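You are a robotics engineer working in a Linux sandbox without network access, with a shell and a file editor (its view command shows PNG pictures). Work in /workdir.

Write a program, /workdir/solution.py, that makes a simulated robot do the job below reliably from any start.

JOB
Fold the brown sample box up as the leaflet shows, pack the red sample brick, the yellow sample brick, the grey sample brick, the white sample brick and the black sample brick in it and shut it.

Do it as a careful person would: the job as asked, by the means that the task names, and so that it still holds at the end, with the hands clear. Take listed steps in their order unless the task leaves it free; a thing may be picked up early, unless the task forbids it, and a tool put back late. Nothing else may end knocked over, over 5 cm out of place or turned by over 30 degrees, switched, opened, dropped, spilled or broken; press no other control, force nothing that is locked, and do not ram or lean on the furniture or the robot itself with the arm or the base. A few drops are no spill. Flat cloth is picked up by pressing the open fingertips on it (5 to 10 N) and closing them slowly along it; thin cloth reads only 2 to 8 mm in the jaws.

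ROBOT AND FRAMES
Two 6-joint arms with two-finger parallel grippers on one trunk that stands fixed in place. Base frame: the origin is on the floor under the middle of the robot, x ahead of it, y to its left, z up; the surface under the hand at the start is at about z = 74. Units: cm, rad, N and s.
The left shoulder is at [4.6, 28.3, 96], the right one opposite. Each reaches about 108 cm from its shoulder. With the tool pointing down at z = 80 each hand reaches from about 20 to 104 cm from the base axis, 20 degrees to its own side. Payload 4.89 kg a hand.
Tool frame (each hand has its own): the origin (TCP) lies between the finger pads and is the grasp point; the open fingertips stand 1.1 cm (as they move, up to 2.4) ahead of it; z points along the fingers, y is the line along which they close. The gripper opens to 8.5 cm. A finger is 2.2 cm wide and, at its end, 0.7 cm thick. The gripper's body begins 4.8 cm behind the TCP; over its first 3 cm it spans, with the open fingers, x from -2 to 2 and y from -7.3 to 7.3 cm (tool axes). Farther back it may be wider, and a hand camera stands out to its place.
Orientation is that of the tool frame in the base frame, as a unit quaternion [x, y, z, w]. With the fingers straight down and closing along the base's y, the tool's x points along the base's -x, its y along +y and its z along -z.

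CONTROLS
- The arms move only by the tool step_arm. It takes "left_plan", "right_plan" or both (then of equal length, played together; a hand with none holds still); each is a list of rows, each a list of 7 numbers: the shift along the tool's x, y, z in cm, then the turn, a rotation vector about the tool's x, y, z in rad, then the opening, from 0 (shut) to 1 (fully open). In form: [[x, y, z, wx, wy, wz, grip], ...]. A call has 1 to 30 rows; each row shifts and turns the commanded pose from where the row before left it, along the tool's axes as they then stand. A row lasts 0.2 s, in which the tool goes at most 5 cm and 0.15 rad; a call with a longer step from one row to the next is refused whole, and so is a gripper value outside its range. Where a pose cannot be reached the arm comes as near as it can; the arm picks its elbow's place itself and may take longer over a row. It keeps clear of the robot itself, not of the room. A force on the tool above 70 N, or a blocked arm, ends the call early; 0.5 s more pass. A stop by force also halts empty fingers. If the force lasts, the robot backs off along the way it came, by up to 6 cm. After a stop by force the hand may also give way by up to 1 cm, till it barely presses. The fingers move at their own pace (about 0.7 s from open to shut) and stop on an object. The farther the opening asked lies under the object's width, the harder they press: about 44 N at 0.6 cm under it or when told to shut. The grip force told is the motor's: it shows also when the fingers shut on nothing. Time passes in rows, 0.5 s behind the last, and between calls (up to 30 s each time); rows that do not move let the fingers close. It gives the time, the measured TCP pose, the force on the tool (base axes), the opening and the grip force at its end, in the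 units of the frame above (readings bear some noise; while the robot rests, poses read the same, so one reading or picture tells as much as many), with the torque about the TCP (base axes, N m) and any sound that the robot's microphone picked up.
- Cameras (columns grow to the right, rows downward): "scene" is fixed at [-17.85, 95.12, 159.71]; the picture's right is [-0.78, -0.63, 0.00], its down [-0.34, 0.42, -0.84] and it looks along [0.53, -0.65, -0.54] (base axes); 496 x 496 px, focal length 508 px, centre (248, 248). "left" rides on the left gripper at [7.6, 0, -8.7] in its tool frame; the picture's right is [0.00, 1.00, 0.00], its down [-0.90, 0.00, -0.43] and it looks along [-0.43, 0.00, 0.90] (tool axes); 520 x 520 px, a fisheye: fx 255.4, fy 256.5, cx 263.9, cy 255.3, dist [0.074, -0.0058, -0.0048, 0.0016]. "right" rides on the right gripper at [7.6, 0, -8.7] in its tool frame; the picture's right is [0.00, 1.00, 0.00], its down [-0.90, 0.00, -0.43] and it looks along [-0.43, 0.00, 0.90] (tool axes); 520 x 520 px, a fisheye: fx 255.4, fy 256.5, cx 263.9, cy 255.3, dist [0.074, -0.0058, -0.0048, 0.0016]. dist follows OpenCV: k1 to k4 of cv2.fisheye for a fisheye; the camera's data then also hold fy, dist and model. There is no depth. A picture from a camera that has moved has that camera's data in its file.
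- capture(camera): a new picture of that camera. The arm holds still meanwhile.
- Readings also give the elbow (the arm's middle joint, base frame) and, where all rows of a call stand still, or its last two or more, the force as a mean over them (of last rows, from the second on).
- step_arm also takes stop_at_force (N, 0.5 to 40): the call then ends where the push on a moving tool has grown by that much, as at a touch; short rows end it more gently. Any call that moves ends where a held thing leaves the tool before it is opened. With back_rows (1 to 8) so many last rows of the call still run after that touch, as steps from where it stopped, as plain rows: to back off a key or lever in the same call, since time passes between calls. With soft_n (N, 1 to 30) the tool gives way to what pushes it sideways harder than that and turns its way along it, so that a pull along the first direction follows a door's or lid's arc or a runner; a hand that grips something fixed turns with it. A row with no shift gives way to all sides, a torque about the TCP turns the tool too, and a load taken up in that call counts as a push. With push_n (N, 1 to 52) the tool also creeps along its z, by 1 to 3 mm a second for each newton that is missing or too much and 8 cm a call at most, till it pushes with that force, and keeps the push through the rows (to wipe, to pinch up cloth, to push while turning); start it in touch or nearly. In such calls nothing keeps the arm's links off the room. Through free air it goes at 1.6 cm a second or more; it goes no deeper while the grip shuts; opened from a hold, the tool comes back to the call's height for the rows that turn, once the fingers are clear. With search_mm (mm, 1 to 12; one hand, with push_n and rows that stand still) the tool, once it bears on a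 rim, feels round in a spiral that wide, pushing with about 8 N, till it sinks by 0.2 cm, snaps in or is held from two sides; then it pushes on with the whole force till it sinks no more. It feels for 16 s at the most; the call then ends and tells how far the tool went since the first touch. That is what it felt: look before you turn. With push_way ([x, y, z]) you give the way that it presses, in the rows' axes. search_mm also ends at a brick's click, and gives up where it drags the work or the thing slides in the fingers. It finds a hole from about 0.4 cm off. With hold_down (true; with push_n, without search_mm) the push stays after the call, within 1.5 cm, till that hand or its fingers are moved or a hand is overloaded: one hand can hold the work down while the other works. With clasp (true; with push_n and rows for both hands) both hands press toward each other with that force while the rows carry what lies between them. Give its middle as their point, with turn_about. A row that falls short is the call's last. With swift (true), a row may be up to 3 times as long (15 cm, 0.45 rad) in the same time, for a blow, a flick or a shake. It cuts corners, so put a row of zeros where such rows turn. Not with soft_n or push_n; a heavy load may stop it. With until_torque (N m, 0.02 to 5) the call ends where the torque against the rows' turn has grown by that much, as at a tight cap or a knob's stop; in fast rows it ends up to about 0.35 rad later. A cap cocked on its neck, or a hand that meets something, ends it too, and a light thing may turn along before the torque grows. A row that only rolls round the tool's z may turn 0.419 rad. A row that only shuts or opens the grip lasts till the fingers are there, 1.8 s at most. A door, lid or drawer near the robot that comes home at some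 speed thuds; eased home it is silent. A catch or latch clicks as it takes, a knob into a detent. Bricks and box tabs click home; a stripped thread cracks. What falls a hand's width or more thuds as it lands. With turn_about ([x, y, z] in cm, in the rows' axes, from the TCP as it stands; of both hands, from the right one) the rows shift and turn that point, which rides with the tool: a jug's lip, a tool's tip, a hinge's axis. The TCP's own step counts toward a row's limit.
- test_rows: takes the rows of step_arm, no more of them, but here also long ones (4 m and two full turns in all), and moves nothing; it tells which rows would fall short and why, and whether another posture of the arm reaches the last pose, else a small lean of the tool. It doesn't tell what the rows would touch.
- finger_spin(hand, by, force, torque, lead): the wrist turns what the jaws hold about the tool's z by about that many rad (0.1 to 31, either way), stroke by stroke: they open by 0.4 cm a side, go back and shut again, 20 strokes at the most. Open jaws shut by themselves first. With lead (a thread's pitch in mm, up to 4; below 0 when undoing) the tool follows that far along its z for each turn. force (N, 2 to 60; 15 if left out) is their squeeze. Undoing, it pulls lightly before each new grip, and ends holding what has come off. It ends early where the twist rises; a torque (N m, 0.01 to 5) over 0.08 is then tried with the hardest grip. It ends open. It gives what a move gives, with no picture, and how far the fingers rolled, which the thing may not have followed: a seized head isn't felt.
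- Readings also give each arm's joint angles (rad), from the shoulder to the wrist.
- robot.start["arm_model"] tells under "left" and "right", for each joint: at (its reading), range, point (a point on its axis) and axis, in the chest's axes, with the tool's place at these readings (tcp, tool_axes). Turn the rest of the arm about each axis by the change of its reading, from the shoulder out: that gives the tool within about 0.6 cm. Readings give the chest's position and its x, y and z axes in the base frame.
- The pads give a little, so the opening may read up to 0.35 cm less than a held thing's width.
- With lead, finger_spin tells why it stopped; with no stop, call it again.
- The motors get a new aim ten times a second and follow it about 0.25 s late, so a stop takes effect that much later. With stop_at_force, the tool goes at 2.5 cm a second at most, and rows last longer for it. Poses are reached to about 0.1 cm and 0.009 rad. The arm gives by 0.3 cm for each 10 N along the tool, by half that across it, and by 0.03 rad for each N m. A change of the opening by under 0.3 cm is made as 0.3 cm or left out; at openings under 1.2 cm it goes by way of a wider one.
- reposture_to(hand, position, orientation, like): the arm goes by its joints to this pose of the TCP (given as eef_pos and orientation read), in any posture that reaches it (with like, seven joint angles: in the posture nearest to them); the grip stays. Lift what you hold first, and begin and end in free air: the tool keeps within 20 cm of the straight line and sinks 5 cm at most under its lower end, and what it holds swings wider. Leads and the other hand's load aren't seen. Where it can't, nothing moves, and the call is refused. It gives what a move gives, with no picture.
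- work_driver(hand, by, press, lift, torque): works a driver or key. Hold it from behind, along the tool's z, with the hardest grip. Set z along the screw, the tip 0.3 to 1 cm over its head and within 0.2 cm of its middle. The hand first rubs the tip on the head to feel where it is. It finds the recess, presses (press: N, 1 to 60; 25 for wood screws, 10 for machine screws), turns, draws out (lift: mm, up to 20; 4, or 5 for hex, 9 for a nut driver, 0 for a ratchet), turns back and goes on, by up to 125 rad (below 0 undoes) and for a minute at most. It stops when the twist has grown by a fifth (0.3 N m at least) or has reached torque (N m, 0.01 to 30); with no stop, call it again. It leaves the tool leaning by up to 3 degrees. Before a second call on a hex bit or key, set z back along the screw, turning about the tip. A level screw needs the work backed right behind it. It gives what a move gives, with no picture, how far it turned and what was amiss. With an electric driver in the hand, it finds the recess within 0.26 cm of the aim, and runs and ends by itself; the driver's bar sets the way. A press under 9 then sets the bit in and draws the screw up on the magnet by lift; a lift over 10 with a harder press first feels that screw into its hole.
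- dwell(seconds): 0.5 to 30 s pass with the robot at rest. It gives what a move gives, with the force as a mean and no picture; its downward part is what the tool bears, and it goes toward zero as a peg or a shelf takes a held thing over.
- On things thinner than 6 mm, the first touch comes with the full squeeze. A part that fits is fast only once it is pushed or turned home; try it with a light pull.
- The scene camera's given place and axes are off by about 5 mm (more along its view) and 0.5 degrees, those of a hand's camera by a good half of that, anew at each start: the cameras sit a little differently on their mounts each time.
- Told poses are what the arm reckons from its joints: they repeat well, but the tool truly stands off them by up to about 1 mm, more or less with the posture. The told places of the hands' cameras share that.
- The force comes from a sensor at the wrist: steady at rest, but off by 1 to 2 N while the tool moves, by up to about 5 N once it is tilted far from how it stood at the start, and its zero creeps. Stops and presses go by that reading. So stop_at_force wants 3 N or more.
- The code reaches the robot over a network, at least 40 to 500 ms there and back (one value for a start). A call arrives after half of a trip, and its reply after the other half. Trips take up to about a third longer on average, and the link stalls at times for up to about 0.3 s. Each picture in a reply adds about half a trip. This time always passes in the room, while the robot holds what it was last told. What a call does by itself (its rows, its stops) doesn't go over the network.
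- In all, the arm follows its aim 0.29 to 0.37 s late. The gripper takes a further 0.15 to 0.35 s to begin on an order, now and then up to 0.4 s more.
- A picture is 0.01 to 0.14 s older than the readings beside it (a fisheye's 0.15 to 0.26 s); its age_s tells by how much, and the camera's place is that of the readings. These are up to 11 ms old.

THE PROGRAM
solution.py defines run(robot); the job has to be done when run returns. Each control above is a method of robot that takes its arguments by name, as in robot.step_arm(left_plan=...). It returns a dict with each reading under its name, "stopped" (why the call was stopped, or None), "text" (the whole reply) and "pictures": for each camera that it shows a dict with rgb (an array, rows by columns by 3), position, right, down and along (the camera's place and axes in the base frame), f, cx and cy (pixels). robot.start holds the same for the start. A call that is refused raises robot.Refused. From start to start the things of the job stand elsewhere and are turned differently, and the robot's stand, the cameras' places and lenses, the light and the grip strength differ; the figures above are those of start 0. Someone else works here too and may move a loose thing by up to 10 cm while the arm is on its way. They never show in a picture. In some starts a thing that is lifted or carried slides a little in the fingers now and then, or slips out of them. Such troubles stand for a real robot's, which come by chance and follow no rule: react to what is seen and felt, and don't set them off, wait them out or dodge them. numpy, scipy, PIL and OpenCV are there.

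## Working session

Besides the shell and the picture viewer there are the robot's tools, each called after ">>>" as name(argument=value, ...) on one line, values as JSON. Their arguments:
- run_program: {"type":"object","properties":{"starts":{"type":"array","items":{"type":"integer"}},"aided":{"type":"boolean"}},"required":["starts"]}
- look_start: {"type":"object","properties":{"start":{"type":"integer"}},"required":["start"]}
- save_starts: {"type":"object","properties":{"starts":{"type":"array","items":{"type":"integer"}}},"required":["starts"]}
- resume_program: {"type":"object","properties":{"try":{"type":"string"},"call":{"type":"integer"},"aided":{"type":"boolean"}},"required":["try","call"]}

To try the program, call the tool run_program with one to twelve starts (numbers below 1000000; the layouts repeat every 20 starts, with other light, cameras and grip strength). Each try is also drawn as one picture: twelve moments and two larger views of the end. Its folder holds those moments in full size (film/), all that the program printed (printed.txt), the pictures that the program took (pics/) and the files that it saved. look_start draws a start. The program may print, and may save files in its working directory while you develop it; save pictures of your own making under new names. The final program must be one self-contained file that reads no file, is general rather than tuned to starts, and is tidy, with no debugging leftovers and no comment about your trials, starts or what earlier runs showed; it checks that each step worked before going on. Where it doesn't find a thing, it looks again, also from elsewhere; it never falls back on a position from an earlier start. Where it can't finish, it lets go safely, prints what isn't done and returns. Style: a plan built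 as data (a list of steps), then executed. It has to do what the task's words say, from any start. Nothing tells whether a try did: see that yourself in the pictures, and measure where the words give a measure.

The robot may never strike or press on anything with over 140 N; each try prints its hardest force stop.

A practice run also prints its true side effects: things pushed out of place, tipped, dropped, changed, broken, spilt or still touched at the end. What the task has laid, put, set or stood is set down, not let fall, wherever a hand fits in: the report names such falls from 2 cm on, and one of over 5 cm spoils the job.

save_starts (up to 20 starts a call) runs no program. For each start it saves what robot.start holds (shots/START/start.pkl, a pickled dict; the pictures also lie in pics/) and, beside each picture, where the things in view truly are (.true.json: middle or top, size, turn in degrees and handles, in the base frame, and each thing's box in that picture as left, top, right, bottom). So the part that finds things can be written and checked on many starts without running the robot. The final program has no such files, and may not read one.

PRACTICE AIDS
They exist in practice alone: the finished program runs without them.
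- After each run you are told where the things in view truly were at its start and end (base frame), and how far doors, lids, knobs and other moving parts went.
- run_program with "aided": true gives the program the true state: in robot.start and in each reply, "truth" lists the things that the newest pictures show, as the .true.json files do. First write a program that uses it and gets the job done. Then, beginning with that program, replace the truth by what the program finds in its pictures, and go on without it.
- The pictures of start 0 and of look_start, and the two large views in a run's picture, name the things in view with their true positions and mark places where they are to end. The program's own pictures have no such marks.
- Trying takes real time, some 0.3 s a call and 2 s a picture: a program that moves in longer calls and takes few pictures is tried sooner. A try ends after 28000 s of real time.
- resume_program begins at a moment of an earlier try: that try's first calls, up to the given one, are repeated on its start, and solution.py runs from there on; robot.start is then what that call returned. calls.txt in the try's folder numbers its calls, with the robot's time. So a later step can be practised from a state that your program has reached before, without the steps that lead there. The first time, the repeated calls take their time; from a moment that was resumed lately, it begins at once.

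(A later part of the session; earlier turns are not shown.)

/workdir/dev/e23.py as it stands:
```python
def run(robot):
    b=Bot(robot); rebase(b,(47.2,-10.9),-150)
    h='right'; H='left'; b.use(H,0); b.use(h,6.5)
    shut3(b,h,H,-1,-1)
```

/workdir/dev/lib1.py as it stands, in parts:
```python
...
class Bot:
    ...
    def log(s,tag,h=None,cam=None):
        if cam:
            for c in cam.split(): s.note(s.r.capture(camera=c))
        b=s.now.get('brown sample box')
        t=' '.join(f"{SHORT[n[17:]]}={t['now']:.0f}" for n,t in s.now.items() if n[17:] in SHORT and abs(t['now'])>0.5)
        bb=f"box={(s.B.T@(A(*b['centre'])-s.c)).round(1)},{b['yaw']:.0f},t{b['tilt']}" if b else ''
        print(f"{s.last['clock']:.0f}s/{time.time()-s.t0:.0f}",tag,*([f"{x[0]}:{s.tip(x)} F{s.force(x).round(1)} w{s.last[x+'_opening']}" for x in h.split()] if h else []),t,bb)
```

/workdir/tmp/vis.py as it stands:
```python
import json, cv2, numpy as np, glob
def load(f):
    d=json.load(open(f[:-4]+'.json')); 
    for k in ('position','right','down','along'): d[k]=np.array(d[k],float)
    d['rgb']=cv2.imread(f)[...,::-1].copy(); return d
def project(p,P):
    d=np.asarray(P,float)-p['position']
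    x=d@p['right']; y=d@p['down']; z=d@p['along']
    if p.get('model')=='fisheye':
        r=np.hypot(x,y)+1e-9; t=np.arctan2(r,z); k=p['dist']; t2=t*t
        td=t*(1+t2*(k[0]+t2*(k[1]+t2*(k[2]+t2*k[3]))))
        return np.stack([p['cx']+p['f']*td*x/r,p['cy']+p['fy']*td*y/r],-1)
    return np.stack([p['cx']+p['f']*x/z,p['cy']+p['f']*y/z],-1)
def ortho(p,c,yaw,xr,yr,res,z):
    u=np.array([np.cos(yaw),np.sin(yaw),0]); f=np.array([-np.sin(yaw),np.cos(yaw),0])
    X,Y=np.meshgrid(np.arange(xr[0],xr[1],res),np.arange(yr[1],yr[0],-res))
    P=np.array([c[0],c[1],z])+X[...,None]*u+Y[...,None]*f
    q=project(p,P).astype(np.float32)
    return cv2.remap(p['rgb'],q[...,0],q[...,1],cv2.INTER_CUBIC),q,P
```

View /workdir/tmp/m.png

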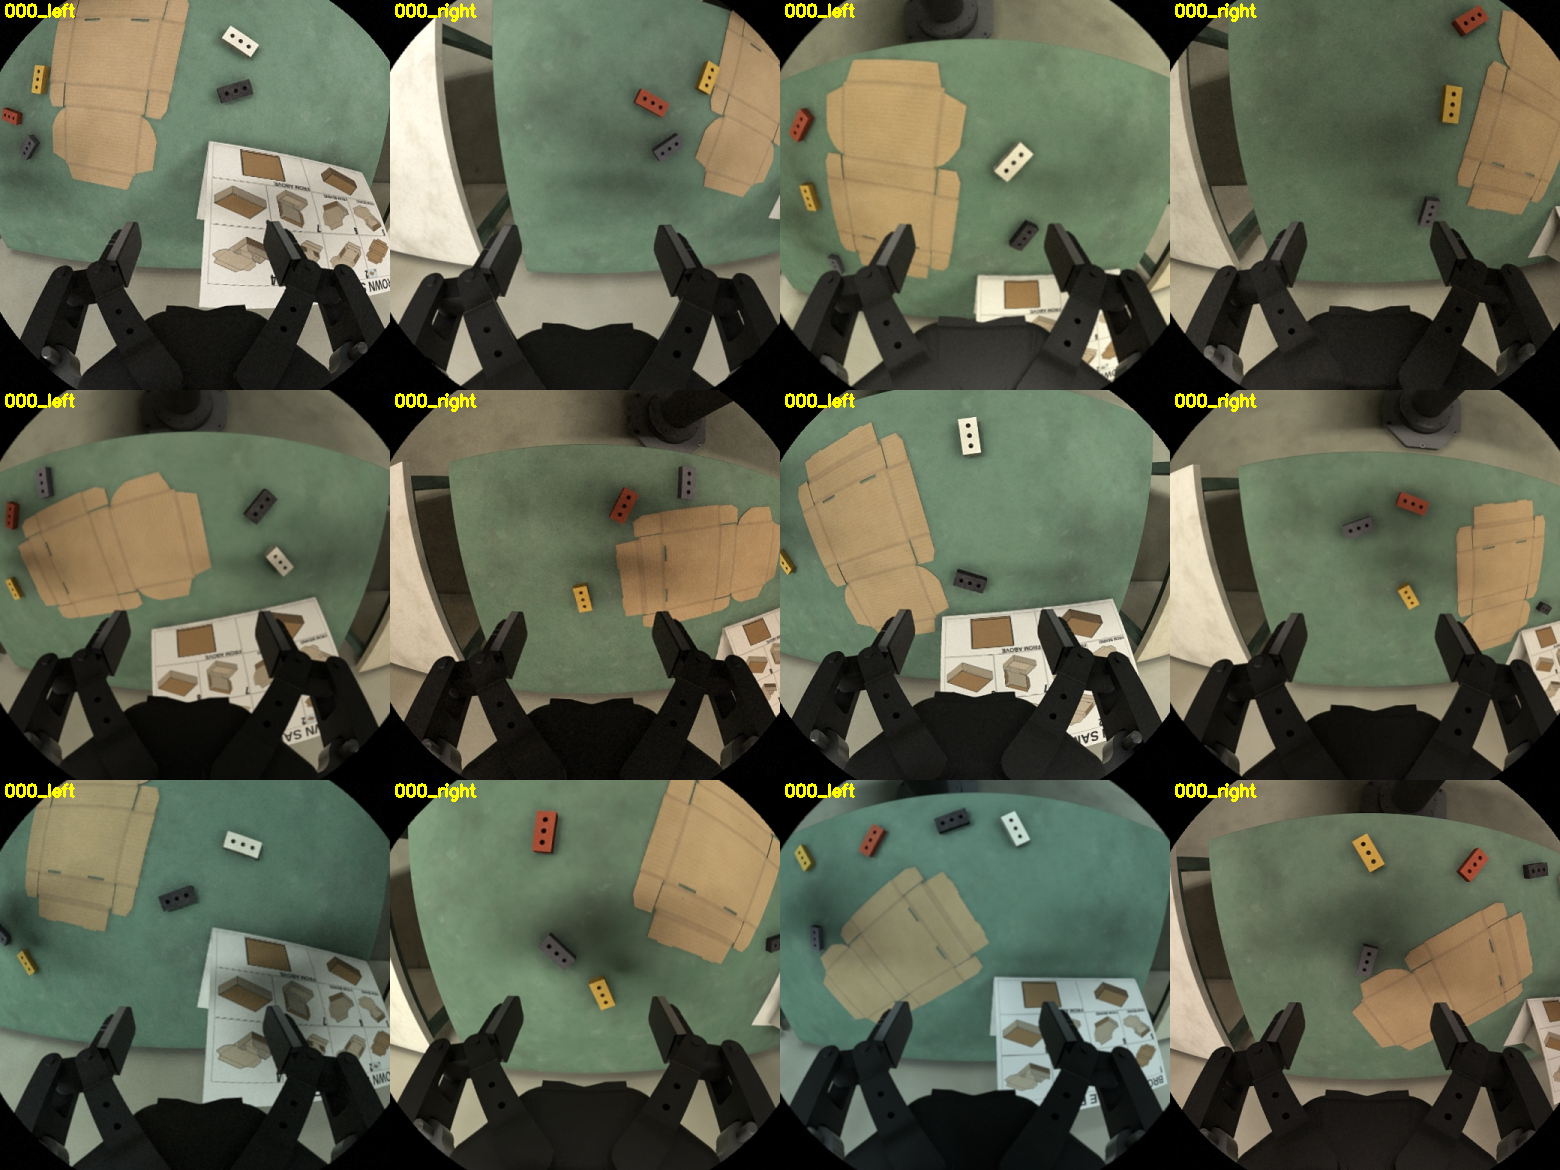

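```bash
cd /workdir; cat > tmp/col.py <<'E'
import sys; sys.path.insert(0,'tmp')
from vis import *
import os
rows={}
def feat(rgb):
    x=np.log(cv2.GaussianBlur(rgb.astype(np.float32),(0,0),1.0)+4)
    return np.dstack([x[...,0]-x[...,1],x[...,2]-x[...,1],x.mean(2)])
for d in sorted(glob.glob('shots/*/')):
  for h in ('left','right'):
    f=d+f'pics/000_{h}.png'; p=load(f); t=json.load(open(f[:-4]+'.true.json')); t=t['things'] if isinstance(t,dict) else t
    F=feat(p['rgb']); reg=F[30:280,100:420].reshape(-1,3)
    g=reg[reg[:,0]<np.percentile(reg[:,0],30)]; tab=np.median(g,0)
    for _ in range(5): tab=np.median(reg[np.linalg.norm(reg[:,:2]-tab[:2],axis=1)<0.12],0)
    rows.setdefault('tableabs',[]).append(tab)
    gg=reg[np.linalg.norm(reg[:,:2]-tab[:2],axis=1)<0.2]; rows.setdefault('tablesd',[]).append(gg.std(0)); rows.setdefault('tabledark',[]).append(np.median(gg[gg[:,2]<np.percentile(gg[:,2],1)],0)-tab)
    for x in t:
        n=x['name']
        if 'brick' in n or n=='brown sample box':
            c=np.array(x['centre']); c[2]=75.9 if 'brick' in n else 74.25; a=np.radians(x['yaw']); u=np.array([np.cos(a),np.sin(a),0]); v=np.array([-u[1],u[0],0])
            P=np.array([c+u*i+v*j for i in np.linspace(-2.3,2.3,7) for j in (-.9,-.7,.7,.9)]); q=project(p,P).round().astype(int)
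            if q[:,1].max()>285 or np.linalg.norm(q-260,axis=1).max()>230 or q.min()<0: continue
            rows.setdefault(n,[]).append(np.median(F[q[:,1],q[:,0]],0)-tab)
np.set_printoptions(precision=2,suppress=True)
for k,v in rows.items():
    v=np.array(v); print(k,len(v),'min',v.min(0),'med',np.median(v,0),'max',v.max(0))
E
python3 tmp/col.py; ls runs/021_start3/pics | head -30; ls runs/030_start3/pics runs/034_start3/pics runs/011_start3/pics| grep png | tr '\n' ' '; for r in 016 017 018 019 020 021; do echo $r; head -3 runs/${r}_start3/printed.txt | cut -c1-100; done; grep -h "th2\|w[0-9]\.[0-9] r" runs/017_start3/printed.txt runs/018_start3/printed.txt runs/019_start3/printed.txt| cut -c1-200
```

```text
tableabs 62 min [-0.33 -0.3   4.37] med [-0.18 -0.2   4.69] max [-0.09 -0.1   5.04]
tablesd 62 min [0.02 0.01 0.11] med [0.03 0.01 0.16] max [0.08 0.03 0.24]
tabledark 62 min [-0.02 -0.07 -1.52] med [ 0.04  0.   -0.65] max [ 0.18  0.06 -0.38]
brown sample box 33 min [ 0.29 -0.14  0.04] med [ 0.35 -0.12  0.23] max [ 0.36 -0.1   0.32]
white sample brick 27 min [0.11 0.07 0.23] med [0.22 0.08 0.62] max [0.23 0.21 0.68]
black sample brick 23 min [ 0.19  0.09 -0.84] med [ 0.22  0.15 -0.67] max [ 0.23  0.17 -0.63]
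grey sample brick 34 min [ 0.16  0.17 -0.62] med [ 0.2   0.19 -0.31] max [ 0.22  0.21 -0.01]
red sample brick 24 min [ 0.84 -0.23 -0.86] med [ 0.88 -0.14 -0.31] max [ 0.91 -0.11 -0.09]
yellow sample brick 16 min [ 0.39 -0.6  -0.2 ] med [ 0.39 -0.56  0.2 ] max [ 0.42 -0.52  0.28]
141_right.json
141_right.png
155_left.json
155_left.png
167_left.json
167_left.png
176_left.json
176_left.png
210_scene.json
210_scene.png
000_left.png 000_right.png 000_scene.png 001_scene.png 024_right.png 047_left.png 059_left.png 075_right.png 097_right.png 286_right.png 294_right.png 297_right.png 310_right.png 314_right.png 320_left.png 325_right.png 327_left.png 329_left.png 331_left.png 334_left.png 336_left.png 338_left.png 340_left.png 344_left.png 345_right.png 346_scene.png 321_left.png 324_left.png 328_left.png 336_scene.png 337_left.png 016
196s/10 h r:[  0.09 -17.93   0.24] F[-0.4  0.2 -0.5] w8.52 l:[-1.11  2.94  0.73] F[-3.1 -6.6 22.8] w
200s/17 near r:[  0.07 -17.41  -0.01] F[-0.2 -1.2  2.1] w8.52 LBe=64 Ls=84 RFe=87 LFe=87 RBe=64 Rs=8
203s/22 edge r:[  0.11 -17.06  -0.03] F[-1.2 -8.6  3.4] w8.55 LBe=64 Ls=84 RFe=87 LFe=87 RBe=64 Rs=8
017
186s/2 h Ls=84 LFe=87 LBe=64 RFe=87 Rs=84 RBe=64 box=[0.  0.  0.1],-88,t0
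193s/14 pinch l:[-9.76  1.94  0.35] F[-0.3 -0.9  5.7] w0.33 Ls=90 LBe=64 LFe=87 RBe=64 Rs=84 RFe=87 
195s/17 lift l:[-9.78  1.9   2.72] F[ 0.4 -0.4 -0.4] w0.29 Ls=87 LBe=64 LFe=87 Bw=1 RBe=64 Rs=84 RFe
018
201s/15 under r:[ -5.91 -16.57   0.92] F[-2.9 -4.6 -2.2] w0.0 Ls=84 LBe=64 LFe=87 Fw=1 Bw=1 RFe=87 R
203s/19 lower l:[-9.72  1.98  0.47] F[0.6 0.7 2.1] w0.29 Ls=90 Iw=5 LBe=64 Wt=6 LFe=87 Fw=11 Bw=1 RF
205s/24 a30 r:[ -5.91 -15.23   3.62] F[-3.3 -5.4 -3.7] w0.0 Ls=90 Iw=8 LBe=64 Wt=9 LFe=87 Fw=25 Bw=1
019
218s/2  r:[-0.01 -4.43  3.62] F[-3.6 -1.1  5. ] w3.68 Wt=98 Ls=90 Fw=89 Iw=16 LBe=64 RFe=91 LFe=90 R
220s/6 w3.5 r:[ 0.08 -4.36  2.59] F[-1.4 -0.4  4. ] w3.64 Wt=98 Iw=32 Fw=89 Ls=90 LBe=64 RFe=91 LFe=
222s/9 w3.5 r:[ 0.06 -4.2   1.47] F[-0.5  0.9  3.6] w3.6 Iw=42 Wt=98 Fw=89 Ls=90 RFe=90 LBe=64 LFe=9
020
239s/6  r:[ 0.04 -7.09  5.31] F[-0.1  0.3 -0.1] w0.0 Ls=90 Wt=79 Iw=100 Fw=90 LBe=64 RFe=90 LFe=90 R
   TEXT heard: click, click
242s/10 seat r:[ 0.02 -6.96  4.98] F[ 2.4 -0.2 15.2] w0.0 Ls=90 Wt=84 Iw=96 Fw=90 LBe=64 RFe=91 LFe=
021
244s/2  Ls=90 LBe=64 LFe=90 Wt=84 Iw=95 Fw=89 Rs=89 box=[0.  0.  0.2],-88,t0
252s/12 ear swept r:[6.53 6.59 2.31] F[-0.6  1.1 -0.7] w6.01 Ls=90 RBe=116 LBe=64 Rs=89 LFe=90 Iw=95
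254s/14 ear 135 r:[7.03 5.86 2.31] F[ 0.1  1.2 -0.9] w3.41 Ls=90 RBe=130 Rs=89 LBe=64 LFe=90 Iw=95 W
224s/93 th205 r:[ 0.03 -4.34  4.7 ] F[ -1.  -10.5  16.8] w4.32 Ls=90 Fw=78 LBe=64 RFe=88 LFe=89 Rs=83 box=[-0.1  0.1  0.1],-87,t0
227s/103 th215 r:[-0.02 -4.48  3.96] F[ 0.2 -7.7 11. ] w4.08 Wt=8 Ls=90 Fw=75 Iw=8 LBe=64 LFe=89 RFe=87 Rs=83 RBe=64 box=[-0.2  0.1  0.1],-87,t0
229s/107 th230 r:[ 0.01 -4.98  3.21] F[ 0.7 -7.6 11.2] w3.64 Wt=13 Ls=90 Fw=74 Iw=13 LBe=64 LFe=89 RFe=87 Rs=83 RBe=64 box=[-0.2  0.1  0.1],-87,t0
231s/113 th245 r:[-0.01 -5.39  2.84] F[ 0.3 -2.2  4.3] w2.79 Wt=13 Ls=90 Fw=80 Iw=9 LBe=64 LFe=89 RFe=88 Rs=83 RBe=64 box=[-0.2  0.1  0.1],-87,t0
232s/117 w1.8 r:[-0.01 -7.4   2.36] F[ 4.  -1.8 25. ] w2.31 Wt=13 Ls=90 Fw=88 Iw=12 LBe=64 LFe=90 RFe=89 Rs=83 RBe=64 box=[-0.2  0.1  0.2],-87,t0
234s/121 w1.2 r:[-0.02 -7.37  2.44] F[ 3.6 -3.5 30.1] w2.0 Wt=11 Ls=90 Fw=89 Iw=9 LBe=64 LFe=90 RFe=89 Rs=83 RBe=64 box=[-0.2  0.1  0.2],-87,t0
235s/125 w0.8 r:[-0.01 -7.25  2.46] F[ 1.1 -0.4 29. ] w1.92 Wt=11 Ls=90 Fw=88 Iw=9 LBe=64 LFe=90 RFe=89 Rs=83 RBe=64 box=[-0.2  0.1  0.2],-87,t0
216s/51 th205 w4.1 r:[ 0.04 -4.15  4.31] F[-4.1 -2.9  3. ] w4.24 Wt=90 Ls=90 Fw=89 Iw=11 LBe=64 RFe=94 LFe=90 Rs=90 RBe=64 box=[-0.   0.   0.1],-88,t0
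218s/55 th220 w3.5 r:[-0.01 -4.43  3.62] F[-3.6 -1.1  5. ] w3.68 Wt=98 Ls=90 Fw=89 Iw=16 LBe=64 RFe=92 LFe=90 Rs=90 RBe=64 box=[-0.1 -0.1  0.2],-88,t0
220s/58 th235 w2.7 r:[ 0.02 -4.98  2.93] F[-3.1  1.3  4.2] w3.0 Wt=98 Ls=90 Fw=89 Iw=34 LBe=64 RFe=90 LFe=90 Rs=90 RBe=64 box=[-0.2 -0.1  0.2],-88,t0
222s/63 th248 w2.1 r:[ 0.03 -5.59  2.4 ] F[-1.  -0.6  2.5] w2.2 Wt=97 Ls=90 Fw=89 Iw=54 LBe=64 RFe=90 LFe=90 Rs=90 RBe=64 box=[-0.2 -0.1  0.2],-88,t0
223s/67 th258 w1.5 r:[ 0.03 -6.04  2.17] F[-2.4  2.1  3.3] w1.92 Wt=98 Ls=90 Fw=89 Iw=61 LBe=64 RFe=90 LFe=90 Rs=90 RBe=64 box=[-0.2 -0.2  0.2],-88,t0
225s/71 th265 w1.2 r:[ 0.03 -6.32  2.16] F[-3.3  5.5  3.3] w1.92 Wt=97 Ls=90 Iw=61 Fw=89 LBe=64 RFe=90 LFe=90 Rs=90 RBe=64 box=[-0.1 -0.2  0.2],-88,t0
227s/74 th270 w0.9 r:[ 0.04 -6.48  2.18] F[-3.1  5.2  4.3] w1.92 Wt=97 Ls=90 Iw=62 Fw=89 LBe=64 RFe=90 LFe=90 Rs=90 RBe=64 box=[-0.1 -0.3  0.1],-89,t0
220s/6 w3.5 r:[ 0.08 -4.36  2.59] F[-1.4 -0.4  4. ] w3.64 Wt=98 Iw=32 Fw=89 Ls=90 LBe=64 RFe=91 LFe=90 Rs=90 box=[-0.2 -0.1  0.1],-88,t0
222s/9 w3.5 r:[ 0.06 -4.2   1.47] F[-0.5  0.9  3.6] w3.6 Iw=42 Wt=98 Fw=89 Ls=90 RFe=90 LBe=64 LFe=90 Rs=90 box=[-0.2 -0.1  0.2],-88,t0
223s/13 w3.4 r:[ 0.07 -4.28  0.36] F[ 0.4 -0.4  2.7] w3.48 Iw=48 Fw=89 Ls=90 Wt=98 RFe=90 LBe=64 LFe=90 Rs=90 box=[-0.2 -0.2  0.2],-88,t0
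225s/18 w2.6 r:[ 0.11 -5.04  0.28] F[ 0.   0.5 -0.5] w2.72 Iw=61 Fw=89 Ls=90 Wt=97 RFe=90 LBe=64 LFe=90 Rs=90 box=[-0.2 -0.1  0.2],-88,t0
227s/21 w1.9 r:[ 0.07 -5.66  0.3 ] F[-0.7  4.1  0.1] w2.52 Iw=66 Fw=89 Ls=90 Wt=94 RFe=90 LBe=64 LFe=90 Rs=90 box=[-0.2 -0.3  0.2],-89,t0
228s/24 w1.3 r:[ 0.05 -6.24  0.39] F[-0.2  3.5  1. ] w2.08 Iw=85 Fw=89 Ls=90 Wt=82 RFe=90 LBe=64 LFe=90 Rs=89 box=[-0.2 -0.3  0.2],-89,t0
230s/28 w0.6 r:[ 0.07 -6.72  0.37] F[-0.1  2.9  1.7] w1.6 Iw=99 Fw=89 Ls=90 Wt=73 RFe=90 LBe=64 LFe=90 Rs=89 box=[-0.2 -0.2  0.2],-89,t0
```

```bash
mkdir -p /workdir/src; cd /workdir; cat > src/a_base.py <<'E'
"""Fold the sample box up, pack the five sample bricks in it and shut it.

Lengths are in cm, angles in degrees. The box has a frame of its own: the origin lies on the table
under the middle of its floor, U points to its right side wall and V to its lid. PLAN, at the end of
this file, lists the steps; run() executes them and checks each one.
"""
import copy
import itertools
import re
from collections import namedtuple

import cv2
import numpy as np
from scipy.optimize import least_squares
from scipy.spatial.transform import Rotation

TABLE = 74.0
CARD = 0.25
U, V, Z = np.eye(3)
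HANDS = ('left', 'right')
OTHER = {'left': 'right', 'right': 'left'}
SIDE = {-1: 'left', 1: 'right'}


class Trouble(Exception):
    """Something is not as the step needs it."""


# ---------------------------------------------------------------------------------- geometry

def vec(*values):
    return np.array(values, float)


def unit(v):
    return v / np.linalg.norm(v)


def cross(a, b):
    return vec(a[1] * b[2] - a[2] * b[1], a[2] * b[0] - a[0] * b[2], a[0] * b[1] - a[1] * b[0])


def sin(degrees):
    return np.sin(np.radians(degrees))


def cos(degrees):
    return np.cos(np.radians(degrees))


def wrap(degrees):
    return (degrees + 180) % 360 - 180


def turn(axis, degrees):
    """The rotation matrix about a unit axis."""
    k = np.array([[0, -axis[2], axis[1]], [axis[2], 0, -axis[0]], [-axis[1], axis[0], 0]])
    return np.eye(3) + sin(degrees) * k + (1 - cos(degrees)) * k @ k


def frame(z, y):
    """The tool's axes with the fingers pointing along z and closing along y."""
    return np.column_stack([cross(y, z), y, z])


class Place:
    """A frame that lies on the table."""

    def __init__(self, x, y, yaw):
        self.x, self.y, self.yaw = float(x), float(y), float(wrap(yaw))
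        self.origin, self.axes = vec(x, y, TABLE), turn(Z, yaw)

    def to_base(self, points):
        return self.origin + points @ self.axes.T

    def from_base(self, points):
        return (points - self.origin) @ self.axes

    def distance(self, other):
        return np.hypot(self.x - other.x, self.y - other.y)

    def near(self, other, cm, degrees):
        return self.distance(other) < cm and abs(wrap(self.yaw - other.yaw)) < degrees


ROOM = Place(0, 0, 0)


# ------------------------------------------------------------------------ the box and the bricks

def cut_pattern():
    """The blank's panels: name -> (parent, a point on the crease, outward direction, corners)."""
    def strip(v0, half0, v1, half1):
        return [(-half0, v0), (half0, v0), (half1, v1), (-half1, v1)]

    panels = {
        'floor': (None, (0, 0), U, strip(-7.4, 9.65, 7.4, 9.65)),
        'front wall': ('floor', (0, -7.4), -V, strip(-7.4, 9.78, -12.15, 9.78)),
        'wall top': ('front wall', (0, -12.15), -V, strip(-12.15, 9.35, -12.8, 9.35)),
        'inner wall': ('wall top', (0, -12.8), -V, strip(-12.8, 9.35, -17.33, 9.1)),
        'back wall': ('floor', (0, 7.4), V, strip(7.4, 9.65, 12.15, 9.65)),
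        'lid': ('back wall', (0, 12.15), V, strip(12.15, 9.22, 25.85, 9.22)),
        'flap': ('lid', (0, 25.85), V, strip(25.85, 8.65, 29.6, 7.5)),
    }
    halves = {
        'side': ('floor', (9.65, 0), (1, 0), [(9.65, -7.2), (14.25, -7.2), (14.25, 7.2), (9.65, 7.2)]),
        'front ear': ('{} side', (0, -7.2), (0, -1),
                      [(9.95, -7.2), (14.1, -7.2), (14.1, -11.05), (13.1, -13.05), (9.95, -13.05)]),
        'back ear': ('{} side', (0, 7.2), (0, 1),
                     [(9.95, 7.2), (14.1, 7.2), (14.1, 10.5), (13.1, 12.5), (9.95, 12.5)]),
        'tab': ('inner wall', (0, -17.33), (0, -1), [(3.6, -17.33), (7.1, -17.33), (7.1, -17.67), (3.6, -17.67)]),
        'wing': ('lid', (9.22, 0), (1, 0),
                 [(9.22, 12.7), (9.95, 12.85), (10.8, 13.45), (11.7, 14.7), (13, 17), (13, 23.65), (9.22, 25.1)]),
    }
    for side, name in SIDE.items():
        for part, (parent, (u, v), (du, dv), corners) in halves.items():
            panels[f'{name} {part}'] = (parent.format(name), (side * u, v), vec(side * du, dv, 0),
                                        [(side * a, b) for a, b in corners])
    return {name: (parent, vec(*crease, CARD / 2), cross(outward, Z),
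                   np.array([(u, v, z) for z in (0, CARD) for u, v in corners]))
            for name, (parent, crease, outward, corners) in panels.items()}


PANELS = cut_pattern()


def box_solids(place, folds):
    """The corners of each panel in the base frame, with the creases at these angles."""
    frames, solids = {None: (place.axes, place.origin)}, []
    for name, (parent, crease, axis, corners) in PANELS.items():
        axes, origin = frames[parent]
        if folds.get(name):
            folded = axes @ turn(axis, folds[name])
            axes, origin = folded, origin + (axes - folded) @ crease
        frames[name] = axes, origin
        solids.append(origin + corners @ axes.T)
    return solids


def surface(solids):
    """Points spread over convex solids, for telling how near the hands come."""
    points = []
    for corners in solids:
        rim = np.linspace(corners, np.roll(corners, 1, axis=0), 9).reshape(-1, 3)
        points.append(np.linspace(rim, corners.mean(0), 3, endpoint=False).reshape(-1, 3))
    return np.vstack(points)


BRICKS = ('red', 'yellow', 'grey', 'white', 'black')
BRICK_LENGTH = 6.4
BRICK_SECTIONS = ((3.0, 1.9), (1.9, 3.0))


class Brick(namedtuple('Brick', 'place width height')):
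    """A brick that lies on a face or on a long side; its length runs along its place's U."""

    def corners(self):
        return self.place.to_base(np.array(list(itertools.product(
            (-BRICK_LENGTH / 2, BRICK_LENGTH / 2), (-self.width / 2, self.width / 2), (0, self.height)))))

E
cat > src/b_vision.py <<'E'

# ------------------------------------------------------------------------------------ seeing

# Hues are log(red / green) and log(blue / green), less those of the table in the same picture.
GREEN, BROWN, PLAIN, YELLOW, RED, UNSEEN = range(6)
HUES = np.array([(0, 0), (0.35, -0.12), (0.2, 0.13), (0.39, -0.56), (0.88, -0.14)])


class Grid:
    """Square cells on the table; rows run along the base's x, columns along its y."""

    def __init__(self, middle, half, cell):
        self.low, self.cell = np.asarray(middle[:2], float) - half, cell
        self.shape = tuple(int(2 * h / cell) + 1 for h in np.broadcast_to(half, 2))

    def points(self):
        return self.low + self.cell * np.dstack(np.indices(self.shape))

    def read(self, image, points):
        cells = np.rint((points[..., :2] - self.low) / self.cell).astype(int)
        cells = np.clip(cells, 0, np.array(self.shape) - 1)
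        return image[cells[..., 0], cells[..., 1]]

    def draw(self, solids):
        """The cells that the solids cover."""
        image = np.zeros(self.shape, np.uint8)
        for corners in solids:
            cells = np.rint((corners[:, :2] - self.low)[:, ::-1] / self.cell * 16).astype(np.int32)
            cv2.fillConvexPoly(image, cv2.convexHull(cells), 1, shift=4)
        return image

    def disc(self, radius):
        return cv2.getStructuringElement(cv2.MORPH_ELLIPSE, (2 * round(radius / self.cell) + 1,) * 2)

    def distance_to(self, mask):
        return cv2.distanceTransform((mask == 0).astype(np.uint8), cv2.DIST_L2, 5) * self.cell


class Camera:
    """What is learnt about a hand's camera: how it sits on its mount and how the table looks to it."""

    def __init__(self):
        self.mount = np.zeros(6)
        self.table = None


class View:
    """A hand camera's picture, read as if all that it shows lay on the table."""

    def __init__(self, picture, camera):
        self.picture, self.camera = picture, camera
        logs = np.log(cv2.GaussianBlur(picture['rgb'].astype(np.float32), (0, 0), 0.8) + 4)
        colours = np.dstack([logs[..., 0] - logs[..., 1], logs[..., 2] - logs[..., 1], logs.mean(2)])
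        if camera.table is None:
            rows, columns = colours.shape[:2]
            clear = colours[rows // 16:rows // 2, columns // 5:-columns // 5].reshape(-1, 3)
            table = np.median(clear[clear[:, 0] <= np.percentile(clear[:, 0], 20)], axis=0)
            camera.table = np.median(clear[np.linalg.norm(clear[:, :2] - table[:2], axis=1) < 0.1], axis=0)
        self.colours = colours - camera.table

    def pose(self):
        axes = np.column_stack([self.picture[name] for name in ('right', 'down', 'along')])
        return (self.picture['position'] + axes @ self.camera.mount[:3],
                axes @ Rotation.from_rotvec(self.camera.mount[3:], degrees=True).as_matrix())

    def cast(self, points):
        """Where on the table these points seem to lie."""
        eye = self.pose()[0]
        return eye[:2] + (points[:, :2] - eye[:2]) * (eye[2] - TABLE) / np.maximum(eye[2] - points[:, 2:], 1)

    def rays(self, spots):
        eye, axes = self.pose()
        return (np.insert(spots, 2, TABLE, axis=-1) - eye) @ axes

    def spots(self, rays):
        eye, axes = self.pose()
        return self.cast(eye + rays @ axes.T)

    def read(self, spots):
        """The colours and their kinds at a two-dimensional array of spots on the table."""
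        lens, rays = self.picture, self.rays(spots)
        across = np.hypot(rays[..., 0], rays[..., 1]) + 1e-9
        angle = np.arctan2(across, rays[..., 2])
        scale = angle * np.polyval([*lens['dist'][::-1], 1], angle ** 2) / across
        column = (lens['cx'] + lens['f'] * scale * rays[..., 0]).astype(np.float32)
        row = (lens['cy'] + lens['fy'] * scale * rays[..., 1]).astype(np.float32)
        colours = cv2.remap(self.colours, column, row, cv2.INTER_LINEAR, borderValue=(9, 9, 9))
        misfit = np.linalg.norm(colours[..., None, :2] - HUES, axis=-1)
        kinds = misfit.argmin(-1)
        kinds[(kinds == GREEN) & ((misfit[..., GREEN] > 0.13) | (colours[..., 2] < -1.5))] = UNSEEN
        kinds[(misfit.min(-1) > 0.35) | (angle > 1.02)] = UNSEEN
        return colours, kinds

    def card_map(self, grid):
        """1 where there is card, -1 where there is bare table, else 0."""
        kinds = self.read(grid.points())[1]
        return (kinds == BROWN).astype(np.float32) - (kinds == GREEN)

    def outline(self, solids, reach):
        """Finds the card's edges against the table within reach of the solids' outline."""
        shadows = [self.cast(corners) for corners in solids]
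        corners, first, weights, normals = np.vstack(shadows), 0, [], []
        for shadow in shadows:
            hull = first + cv2.convexHull(shadow.astype(np.float32), returnPoints=False).ravel()
            for a, b in zip(hull, np.roll(hull, -1)):
                along = corners[b] - corners[a]
                length = np.linalg.norm(along)
                for part in np.arange(0.4, length - 0.3, 0.5):
                    weights.append((a, b, part / length))
                    normals.append(vec(along[1], -along[0]) / length)
            first += len(shadow)
        weights, normals = np.array(weights), np.array(normals)
        spots = between(corners, weights)
        grid = Grid(corners.mean(0), np.ptp(corners, axis=0) + 2, 0.1)
        covered = grid.draw(shadows)
        outer = (grid.read(covered, spots + 0.25 * normals) | grid.read(covered, spots + 0.7 * normals)) == 0
        weights, normals, spots = weights[outer], normals[outer], spots[outer]

        offsets = np.arange(-reach - 0.4, reach + 0.41, 0.04)
        colours, kinds = self.read(spots[:, None] + offsets[:, None] * normals[:, None])
        brown = colours[..., 0] - colours[..., 1]
        fall = cv2.filter2D(brown, -1, np.float32([[1] * 6 + [0] + [-1] * 6]) / 6)[:, 10:-10]
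        fall[(kinds[:, :-20] != BROWN) | (kinds[:, 20:] != GREEN)] = 0
        found = fall.max(1) > 0.12
        sharp = np.maximum(fall - 0.8 * fall.max(1, keepdims=True), 0)[found]
        edges = spots[found] + normals[found] * (sharp @ offsets[10:-10] / sharp.sum(1))[:, None]
        return weights[found], normals[found], self.rays(edges)


def between(corners, weights):
    a, b, part = weights[:, 0].astype(int), weights[:, 1].astype(int), weights[:, 2:]
    return corners[a] * (1 - part) + corners[b] * part


def search_box(views, folds, guess, radius, yaws):
    """The place within a radius of the guess where the box's outline suits the views best."""
    grid, best = Grid(guess.origin, radius + 40, 0.5), (-np.inf, guess)
    patch = Grid(guess.origin, 40, 0.5)
    seen = np.clip(sum(view.card_map(grid) for view in views), -1, 1)
    for yaw in yaws:
        shape = patch.draw([views[0].cast(s) for s in box_solids(Place(guess.x, guess.y, yaw), folds)])
        template = 2 * shape.astype(np.float32) - cv2.dilate(shape, patch.disc(2.5))
        scores = cv2.matchTemplate(seen, template, cv2.TM_CCORR)
        row, column = np.unravel_index(scores.argmax(), scores.shape)
        if scores.max() > best[0]:
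            best = scores.max(), Place(guess.x - radius + 0.5 * row, guess.y - radius + 0.5 * column, yaw)
    return best[1]


def search_fold(view, place, folds, name, angles):
    """The one of these angles of a crease that suits the view best."""
    grid = Grid(place.origin, 50, 0.2)
    seen = view.card_map(grid)
    scores = [(seen * grid.draw([view.cast(s) for s in box_solids(place, {**folds, name: angle})])).sum()
              - 2 * abs(angle - folds.get(name, 0)) for angle in angles]
    return float(angles[int(np.argmax(scores))])


def fit_box(views, place, folds, doubts, cameras=()):
    """Fits the box's place, the creases in doubt (name -> degrees) and the cameras' mounts to the views.

    Gives the place, the folds, and how many cm of the outline agree with them.
    """
    names = list(doubts)
    start = np.concatenate([[place.x, place.y, place.yaw], [folds.get(n, 0) for n in names]]
                           + [camera.mount for camera in cameras])
    expected = np.concatenate([start[:3 + len(names)], np.zeros(6 * len(cameras))])
    spread = np.array([3, 3, 10] + [doubts[n] for n in names] + [0.3] * 6 * len(cameras))

    def unpack(values):
        for camera, mount in zip(cameras, values[3 + len(names):].reshape(-1, 6)):
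            camera.mount = mount
        return Place(*values[:3]), {**folds, **dict(zip(names, map(float, values[3:])))}

    def gaps(values):
        corners = np.vstack(box_solids(*unpack(values)))
        return np.concatenate([((view.spots(rays) - between(view.cast(corners), weights)) * normals).sum(1)
                               for view, (weights, normals, rays) in zip(views, edges)])

    values = start
    for reach in (1.6, 0.9, 0.5, 0.3):
        edges = [view.outline(box_solids(*unpack(values)), reach) for view in views]
        values = least_squares(lambda x: np.concatenate([gaps(x), 0.1 * (x - expected) / spread]), values,
                               loss='soft_l1', f_scale=reach / 4, x_scale=spread, max_nfev=12).x
    agreeing = 0.5 * np.sum(np.abs(gaps(values)) < 0.2)
    return (*unpack(values), agreeing)


def find_bricks(view, middle, half):
    """The bricks that lie by themselves around a point: (kind, lightness, brick, fit) for each."""
    grid, found = Grid(middle, half, 0.15), []
    colours, kinds = view.read(grid.points())
    ground = np.isin(kinds, (GREEN, BROWN))
    for kind in (RED, YELLOW, PLAIN):
        mask = cv2.morphologyEx((kinds == kind).astype(np.uint8), cv2.MORPH_CLOSE, grid.disc(0.2))
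        mask = cv2.morphologyEx(mask, cv2.MORPH_OPEN, grid.disc(0.3))
        for contour in cv2.findContours(mask, cv2.RETR_LIST, cv2.CHAIN_APPROX_SIMPLE)[0]:
            if not 9 < cv2.contourArea(contour) * grid.cell ** 2 < 70:
                continue
            hull = grid.low + grid.cell * cv2.convexHull(contour)[:, 0, ::-1]
            blob = grid.draw([hull])
            ring = cv2.dilate(blob, grid.disc(1.2)) > cv2.dilate(blob, grid.disc(0.5))
            if ground[ring].mean() < 0.75 or mask[blob > 0].mean() < 0.7:
                continue
            fit, brick = fit_brick(view, hull)
            if fit > 0.72:
                lightness = np.percentile(colours[blob > 0, 2], 65) - np.median(colours[ring & ground, 2])
                found.append((kind, lightness, brick, fit))
    return found


def fit_brick(view, hull):
    """The brick whose outline overlaps the hull most, and that overlap."""
    def area_and_middle(polygon):
        m = cv2.moments(polygon)
        return m['m00'], vec(m['m10'], m['m01']) / m['m00']

    hull = hull.astype(np.float32)
    area, middle = area_and_middle(hull)

    def attempt(yaw, section):
        centre = middle
        for _ in range(3):
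            brick = Brick(Place(*centre, yaw), *section)
            shadow = cv2.convexHull(view.cast(brick.corners()).astype(np.float32))
            size, seen = area_and_middle(shadow)
            centre = centre + 0.92 * (middle - seen)
        shared = cv2.intersectConvexConvex(hull, shadow)[0]
        return shared / (area + size - shared) - 0.03 * (section != BRICK_SECTIONS[0]), brick

    (_, _), (a, b), slant = cv2.minAreaRect(hull)
    yaw = slant if a > b else slant + 90
    return max((attempt(yaw + change, section) for section in BRICK_SECTIONS for change in range(-15, 16)),
               key=lambda result: result[0])


class Ground:
    """Where the table is, and where something tall may stand: wherever no bare table was seen."""

    TALL = 28

    def __init__(self, views, solids):
        self.grid = grid = Grid((60, 0), vec(60, 90), 0.5)
        bare = np.any([view.read(grid.points())[1] == GREEN for view in views], axis=0).astype(np.uint8)
        bare = cv2.morphologyEx(bare, cv2.MORPH_OPEN, grid.disc(1.5))
        _, labels, stats, _ = cv2.connectedComponentsWithStats(bare)
        bare = (labels > 0) & (stats[labels, cv2.CC_STAT_AREA] > 800)
        table = grid.draw([grid.points()[bare]])
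        free = cv2.morphologyEx(bare.astype(np.uint8) | grid.draw(solids), cv2.MORPH_CLOSE, grid.disc(5))
        ahead = cv2.erode(np.maximum.accumulate(table, axis=0), grid.disc(4))
        self.to_edge = grid.distance_to(1 - table)
        self.to_obstacle = grid.distance_to(ahead > free)

    def inside(self, points):
        """How far the points lie within the table's edge."""
        return self.grid.read(self.to_edge, points)

    def clearance(self, points):
        """How far the points are from all that may stand on the table."""
        return np.hypot(self.grid.read(self.to_obstacle, points), np.maximum(points[..., 2] - TABLE - self.TALL, 0))

E
cat > tmp/v1.py <<'E'
import sys,pickle,json,time,glob
exec(open('src/a_base.py').read()); exec(open('src/b_vision.py').read())
np.set_printoptions(precision=2,suppress=True,linewidth=200)
def truth(i):
    T={}
    for f in glob.glob(f'shots/{i}/pics/*.true.json'):
        t=json.load(open(f)); T.update({x['name']:x for x in (t['things'] if isinstance(t,dict) else t)})
    return T
if __name__=='__main__':
  for i in range(20):
    s=pickle.load(open(f'shots/{i}/start.pkl','rb')); T=truth(i); t0=time.time()
    cams={h:Camera() for h in HANDS}; views=[View(s['pictures'][h],cams[h]) for h in HANDS]
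    p=search_box(views,{},Place(55,0,0),35,range(0,360,4)); t1=time.time()
    p,f,n=fit_box(views,p,{},{},list(cams.values())); t2=time.time(); b=T['brown sample box']
    out=[]
    for v in views:
        for k,l,br,fit in find_bricks(v,(55,0),vec(40,60)):
            d,nm=min((np.hypot(x['centre'][0]-br.place.x,x['centre'][1]-br.place.y),n) for n,x in T.items() if 'brick' in n)
            out.append(f"{nm[:3]}{k}:{l:.2f},{d:.1f},{(wrap(2*(br.place.yaw-T[nm]['yaw']))/2):.0f},{fit:.2f}{'S' if br.height>2 else ''}")
    print(i,f"{p.x-b['centre'][0]:.2f} {p.y-b['centre'][1]:.2f} {wrap(p.yaw-b['yaw']):.1f} n{n:.0f} t{t1-t0:.1f},{t2-t1:.1f},{time.time()-t2:.1f}",*out)
E
python3 tmp/v1.py
```

```text
0 0.01 -0.32 -0.4 n144 t0.4,0.2,0.4 red4:-0.09,0.3,-4,0.83 bla2:-0.50,0.6,2,0.88 whi2:0.69,0.6,-1,0.96 red4:-0.08,0.3,3,0.84 yel3:0.35,0.3,-3,0.90 bla2:-0.60,0.5,-8,0.75 gre2:-0.01,0.2,1,0.93
1 -0.01 -0.08 -0.3 n126 t0.4,0.1,0.3 yel3:0.37,0.3,-1,0.84 bla2:-0.56,0.2,-1,0.92 whi2:0.74,0.2,1,0.96 red4:-0.10,0.3,3,0.86 yel3:0.34,0.2,-1,0.91 gre2:0.03,0.2,2,0.92
2 -0.38 0.23 0.2 n143 t0.3,0.2,0.3 bla2:-0.48,0.3,2,0.87 whi2:0.75,0.3,-1,0.92 red4:-0.08,0.5,-2,0.88 yel3:0.40,0.5,-2,0.89 bla2:-0.50,0.9,-5,0.77 gre2:0.03,0.6,-0,0.97
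3 -0.09 -0.19 -0.2 n178 t0.4,0.2,0.4 whi2:0.72,0.5,0,0.95 bla2:-0.57,0.4,-1,0.88 red4:-0.00,0.1,-2,0.89 yel3:0.42,0.1,-1,0.92 gre2:0.03,0.2,1,0.91
4 -0.28 -0.22 0.1 n114 t0.3,0.2,0.3 whi2:0.51,0.5,1,0.91 red4:-0.08,0.2,2,0.88
5 -0.06 -0.13 -0.1 n146 t0.3,0.2,0.3 yel3:0.32,0.5,3,0.90 bla2:-0.52,0.5,1,0.86S whi2:0.75,0.2,0,0.92 red4:-0.03,0.2,-3,0.87 yel3:0.39,0.2,-1,0.91 gre2:0.10,0.4,-0,0.94
6 -0.16 -0.25 0.3 n133 t0.4,0.2,0.4 bla2:-0.57,0.4,0,0.94 red4:-0.09,0.1,-1,0.86 yel3:0.36,0.0,-0,0.94 gre2:0.02,0.1,0,0.96
7 0.14 0.03 -0.1 n134 t0.3,0.2,0.3 yel3:0.34,0.5,-1,0.88 gre2:-0.04,0.4,-2,0.94 bla2:-0.53,0.3,-1,0.91 whi2:0.71,0.3,-2,0.93 red4:-0.07,0.4,3,0.85 yel3:0.37,0.4,1,0.89 gre2:-0.04,0.4,1,0.93
8 -0.02 -0.25 0.5 n139 t0.4,0.2,0.3 yel3:0.19,0.4,8,0.83 gre2:0.00,0.1,-2,0.88 bla2:-0.54,0.3,3,0.86 whi2:0.62,0.3,0,0.96 red4:-0.04,0.3,2,0.87 gre2:-0.02,0.2,1,0.95
9 -0.21 -0.21 -0.0 n182 t0.3,0.2,0.4 red4:-0.18,0.4,10,0.81 bla2:-0.52,0.4,-1,0.91 whi2:0.68,0.5,1,0.96 red4:-0.05,0.0,-2,0.88 yel3:0.41,0.1,1,0.92 bla2:-0.64,1.2,-1,0.75S gre2:0.02,0.2,-2,0.92
10 -0.52 -0.44 -0.3 n168 t0.3,0.2,0.3 red4:-0.05,0.1,0,0.87S gre2:-0.04,0.4,-2,0.91 whi2:0.73,0.5,-1,0.97 bla2:-0.55,0.4,-1,0.86S red4:-0.11,0.3,-3,0.86 yel3:0.39,0.3,-1,0.93 gre2:-0.02,38.7,-4,0.85 gre2:0.12,0.4,-0,0.92 bla2:-0.58,0.4,-3,0.84
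11 -0.27 -0.34 0.2 n192 t0.3,0.1,0.3 yel3:0.36,0.3,2,0.83 gre2:-0.08,0.5,4,0.90 bla2:-0.50,0.4,-2,0.89 whi2:0.70,0.4,-0,0.95 yel3:0.40,0.2,2,0.93 gre2:0.03,0.2,2,0.96
12 -0.01 -0.20 -0.3 n144 t0.3,0.1,0.4 bla2:-0.50,0.4,-2,0.88 whi2:0.71,0.4,1,0.95 red4:-0.04,0.2,-3,0.87 gre2:0.08,0.3,1,0.93
13 -0.27 -0.19 0.1 n116 t0.3,0.1,0.3 bla2:-0.59,0.3,5,0.86 whi2:0.68,0.4,0,0.95 gre2:-0.05,0.5,-4,0.91 red4:-0.09,0.5,2,0.84S yel3:0.36,0.1,1,0.93 gre2:0.09,0.2,1,0.93
14 -0.26 -0.28 -0.3 n168 t0.4,0.1,0.3 red4:-0.34,0.1,11,0.79 yel3:0.18,0.6,5,0.79 whi2:0.64,0.8,-2,0.91 bla2:-0.52,0.7,-5,0.83 gre2:0.05,0.1,-4,0.91 red4:-0.14,0.1,-3,0.88 yel3:0.33,0.4,-0,0.89 gre2:0.04,0.0,-1,0.94
15 0.10 -0.03 -0.4 n150 t0.4,0.2,0.4 red4:-0.10,0.5,-7,0.82 yel3:0.33,0.4,7,0.83 bla2:-0.54,0.3,7,0.81 whi2:0.79,0.3,0,0.96 yel3:0.41,0.3,-2,0.92 gre2:-0.49,9.0,54,0.82 gre2:0.04,0.5,5,0.90
16 -0.19 0.15 0.0 n156 t0.4,0.2,0.3 red4:-0.32,0.9,-4,0.83 yel3:0.06,1.2,5,0.84 bla2:-0.49,0.2,2,0.90 whi2:0.67,0.3,-0,0.94 red4:-0.17,0.4,-3,0.86 yel3:0.30,0.8,1,0.87S gre2:0.10,0.5,0,0.93
17 -0.38 -0.21 -0.4 n141 t0.4,0.2,0.3 bla2:-0.54,0.6,-4,0.87 whi2:0.70,0.6,1,0.94 yel3:0.37,0.3,-1,0.93 gre2:0.09,0.3,-1,0.95
18 0.31 0.00 -0.7 n157 t0.3,0.2,0.4 whi2:0.64,0.5,-0,0.92 bla2:-0.56,0.6,-6,0.82 red4:-0.07,0.3,1,0.89 gre2:0.02,0.4,-1,0.92
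19 -0.13 0.24 -0.4 n131 t0.3,0.2,0.3 bla2:-0.50,0.3,-1,0.89 whi2:0.63,0.3,-1,0.96 red4:-0.03,0.5,-3,0.86 gre2:0.12,0.6,-0,0.94
```

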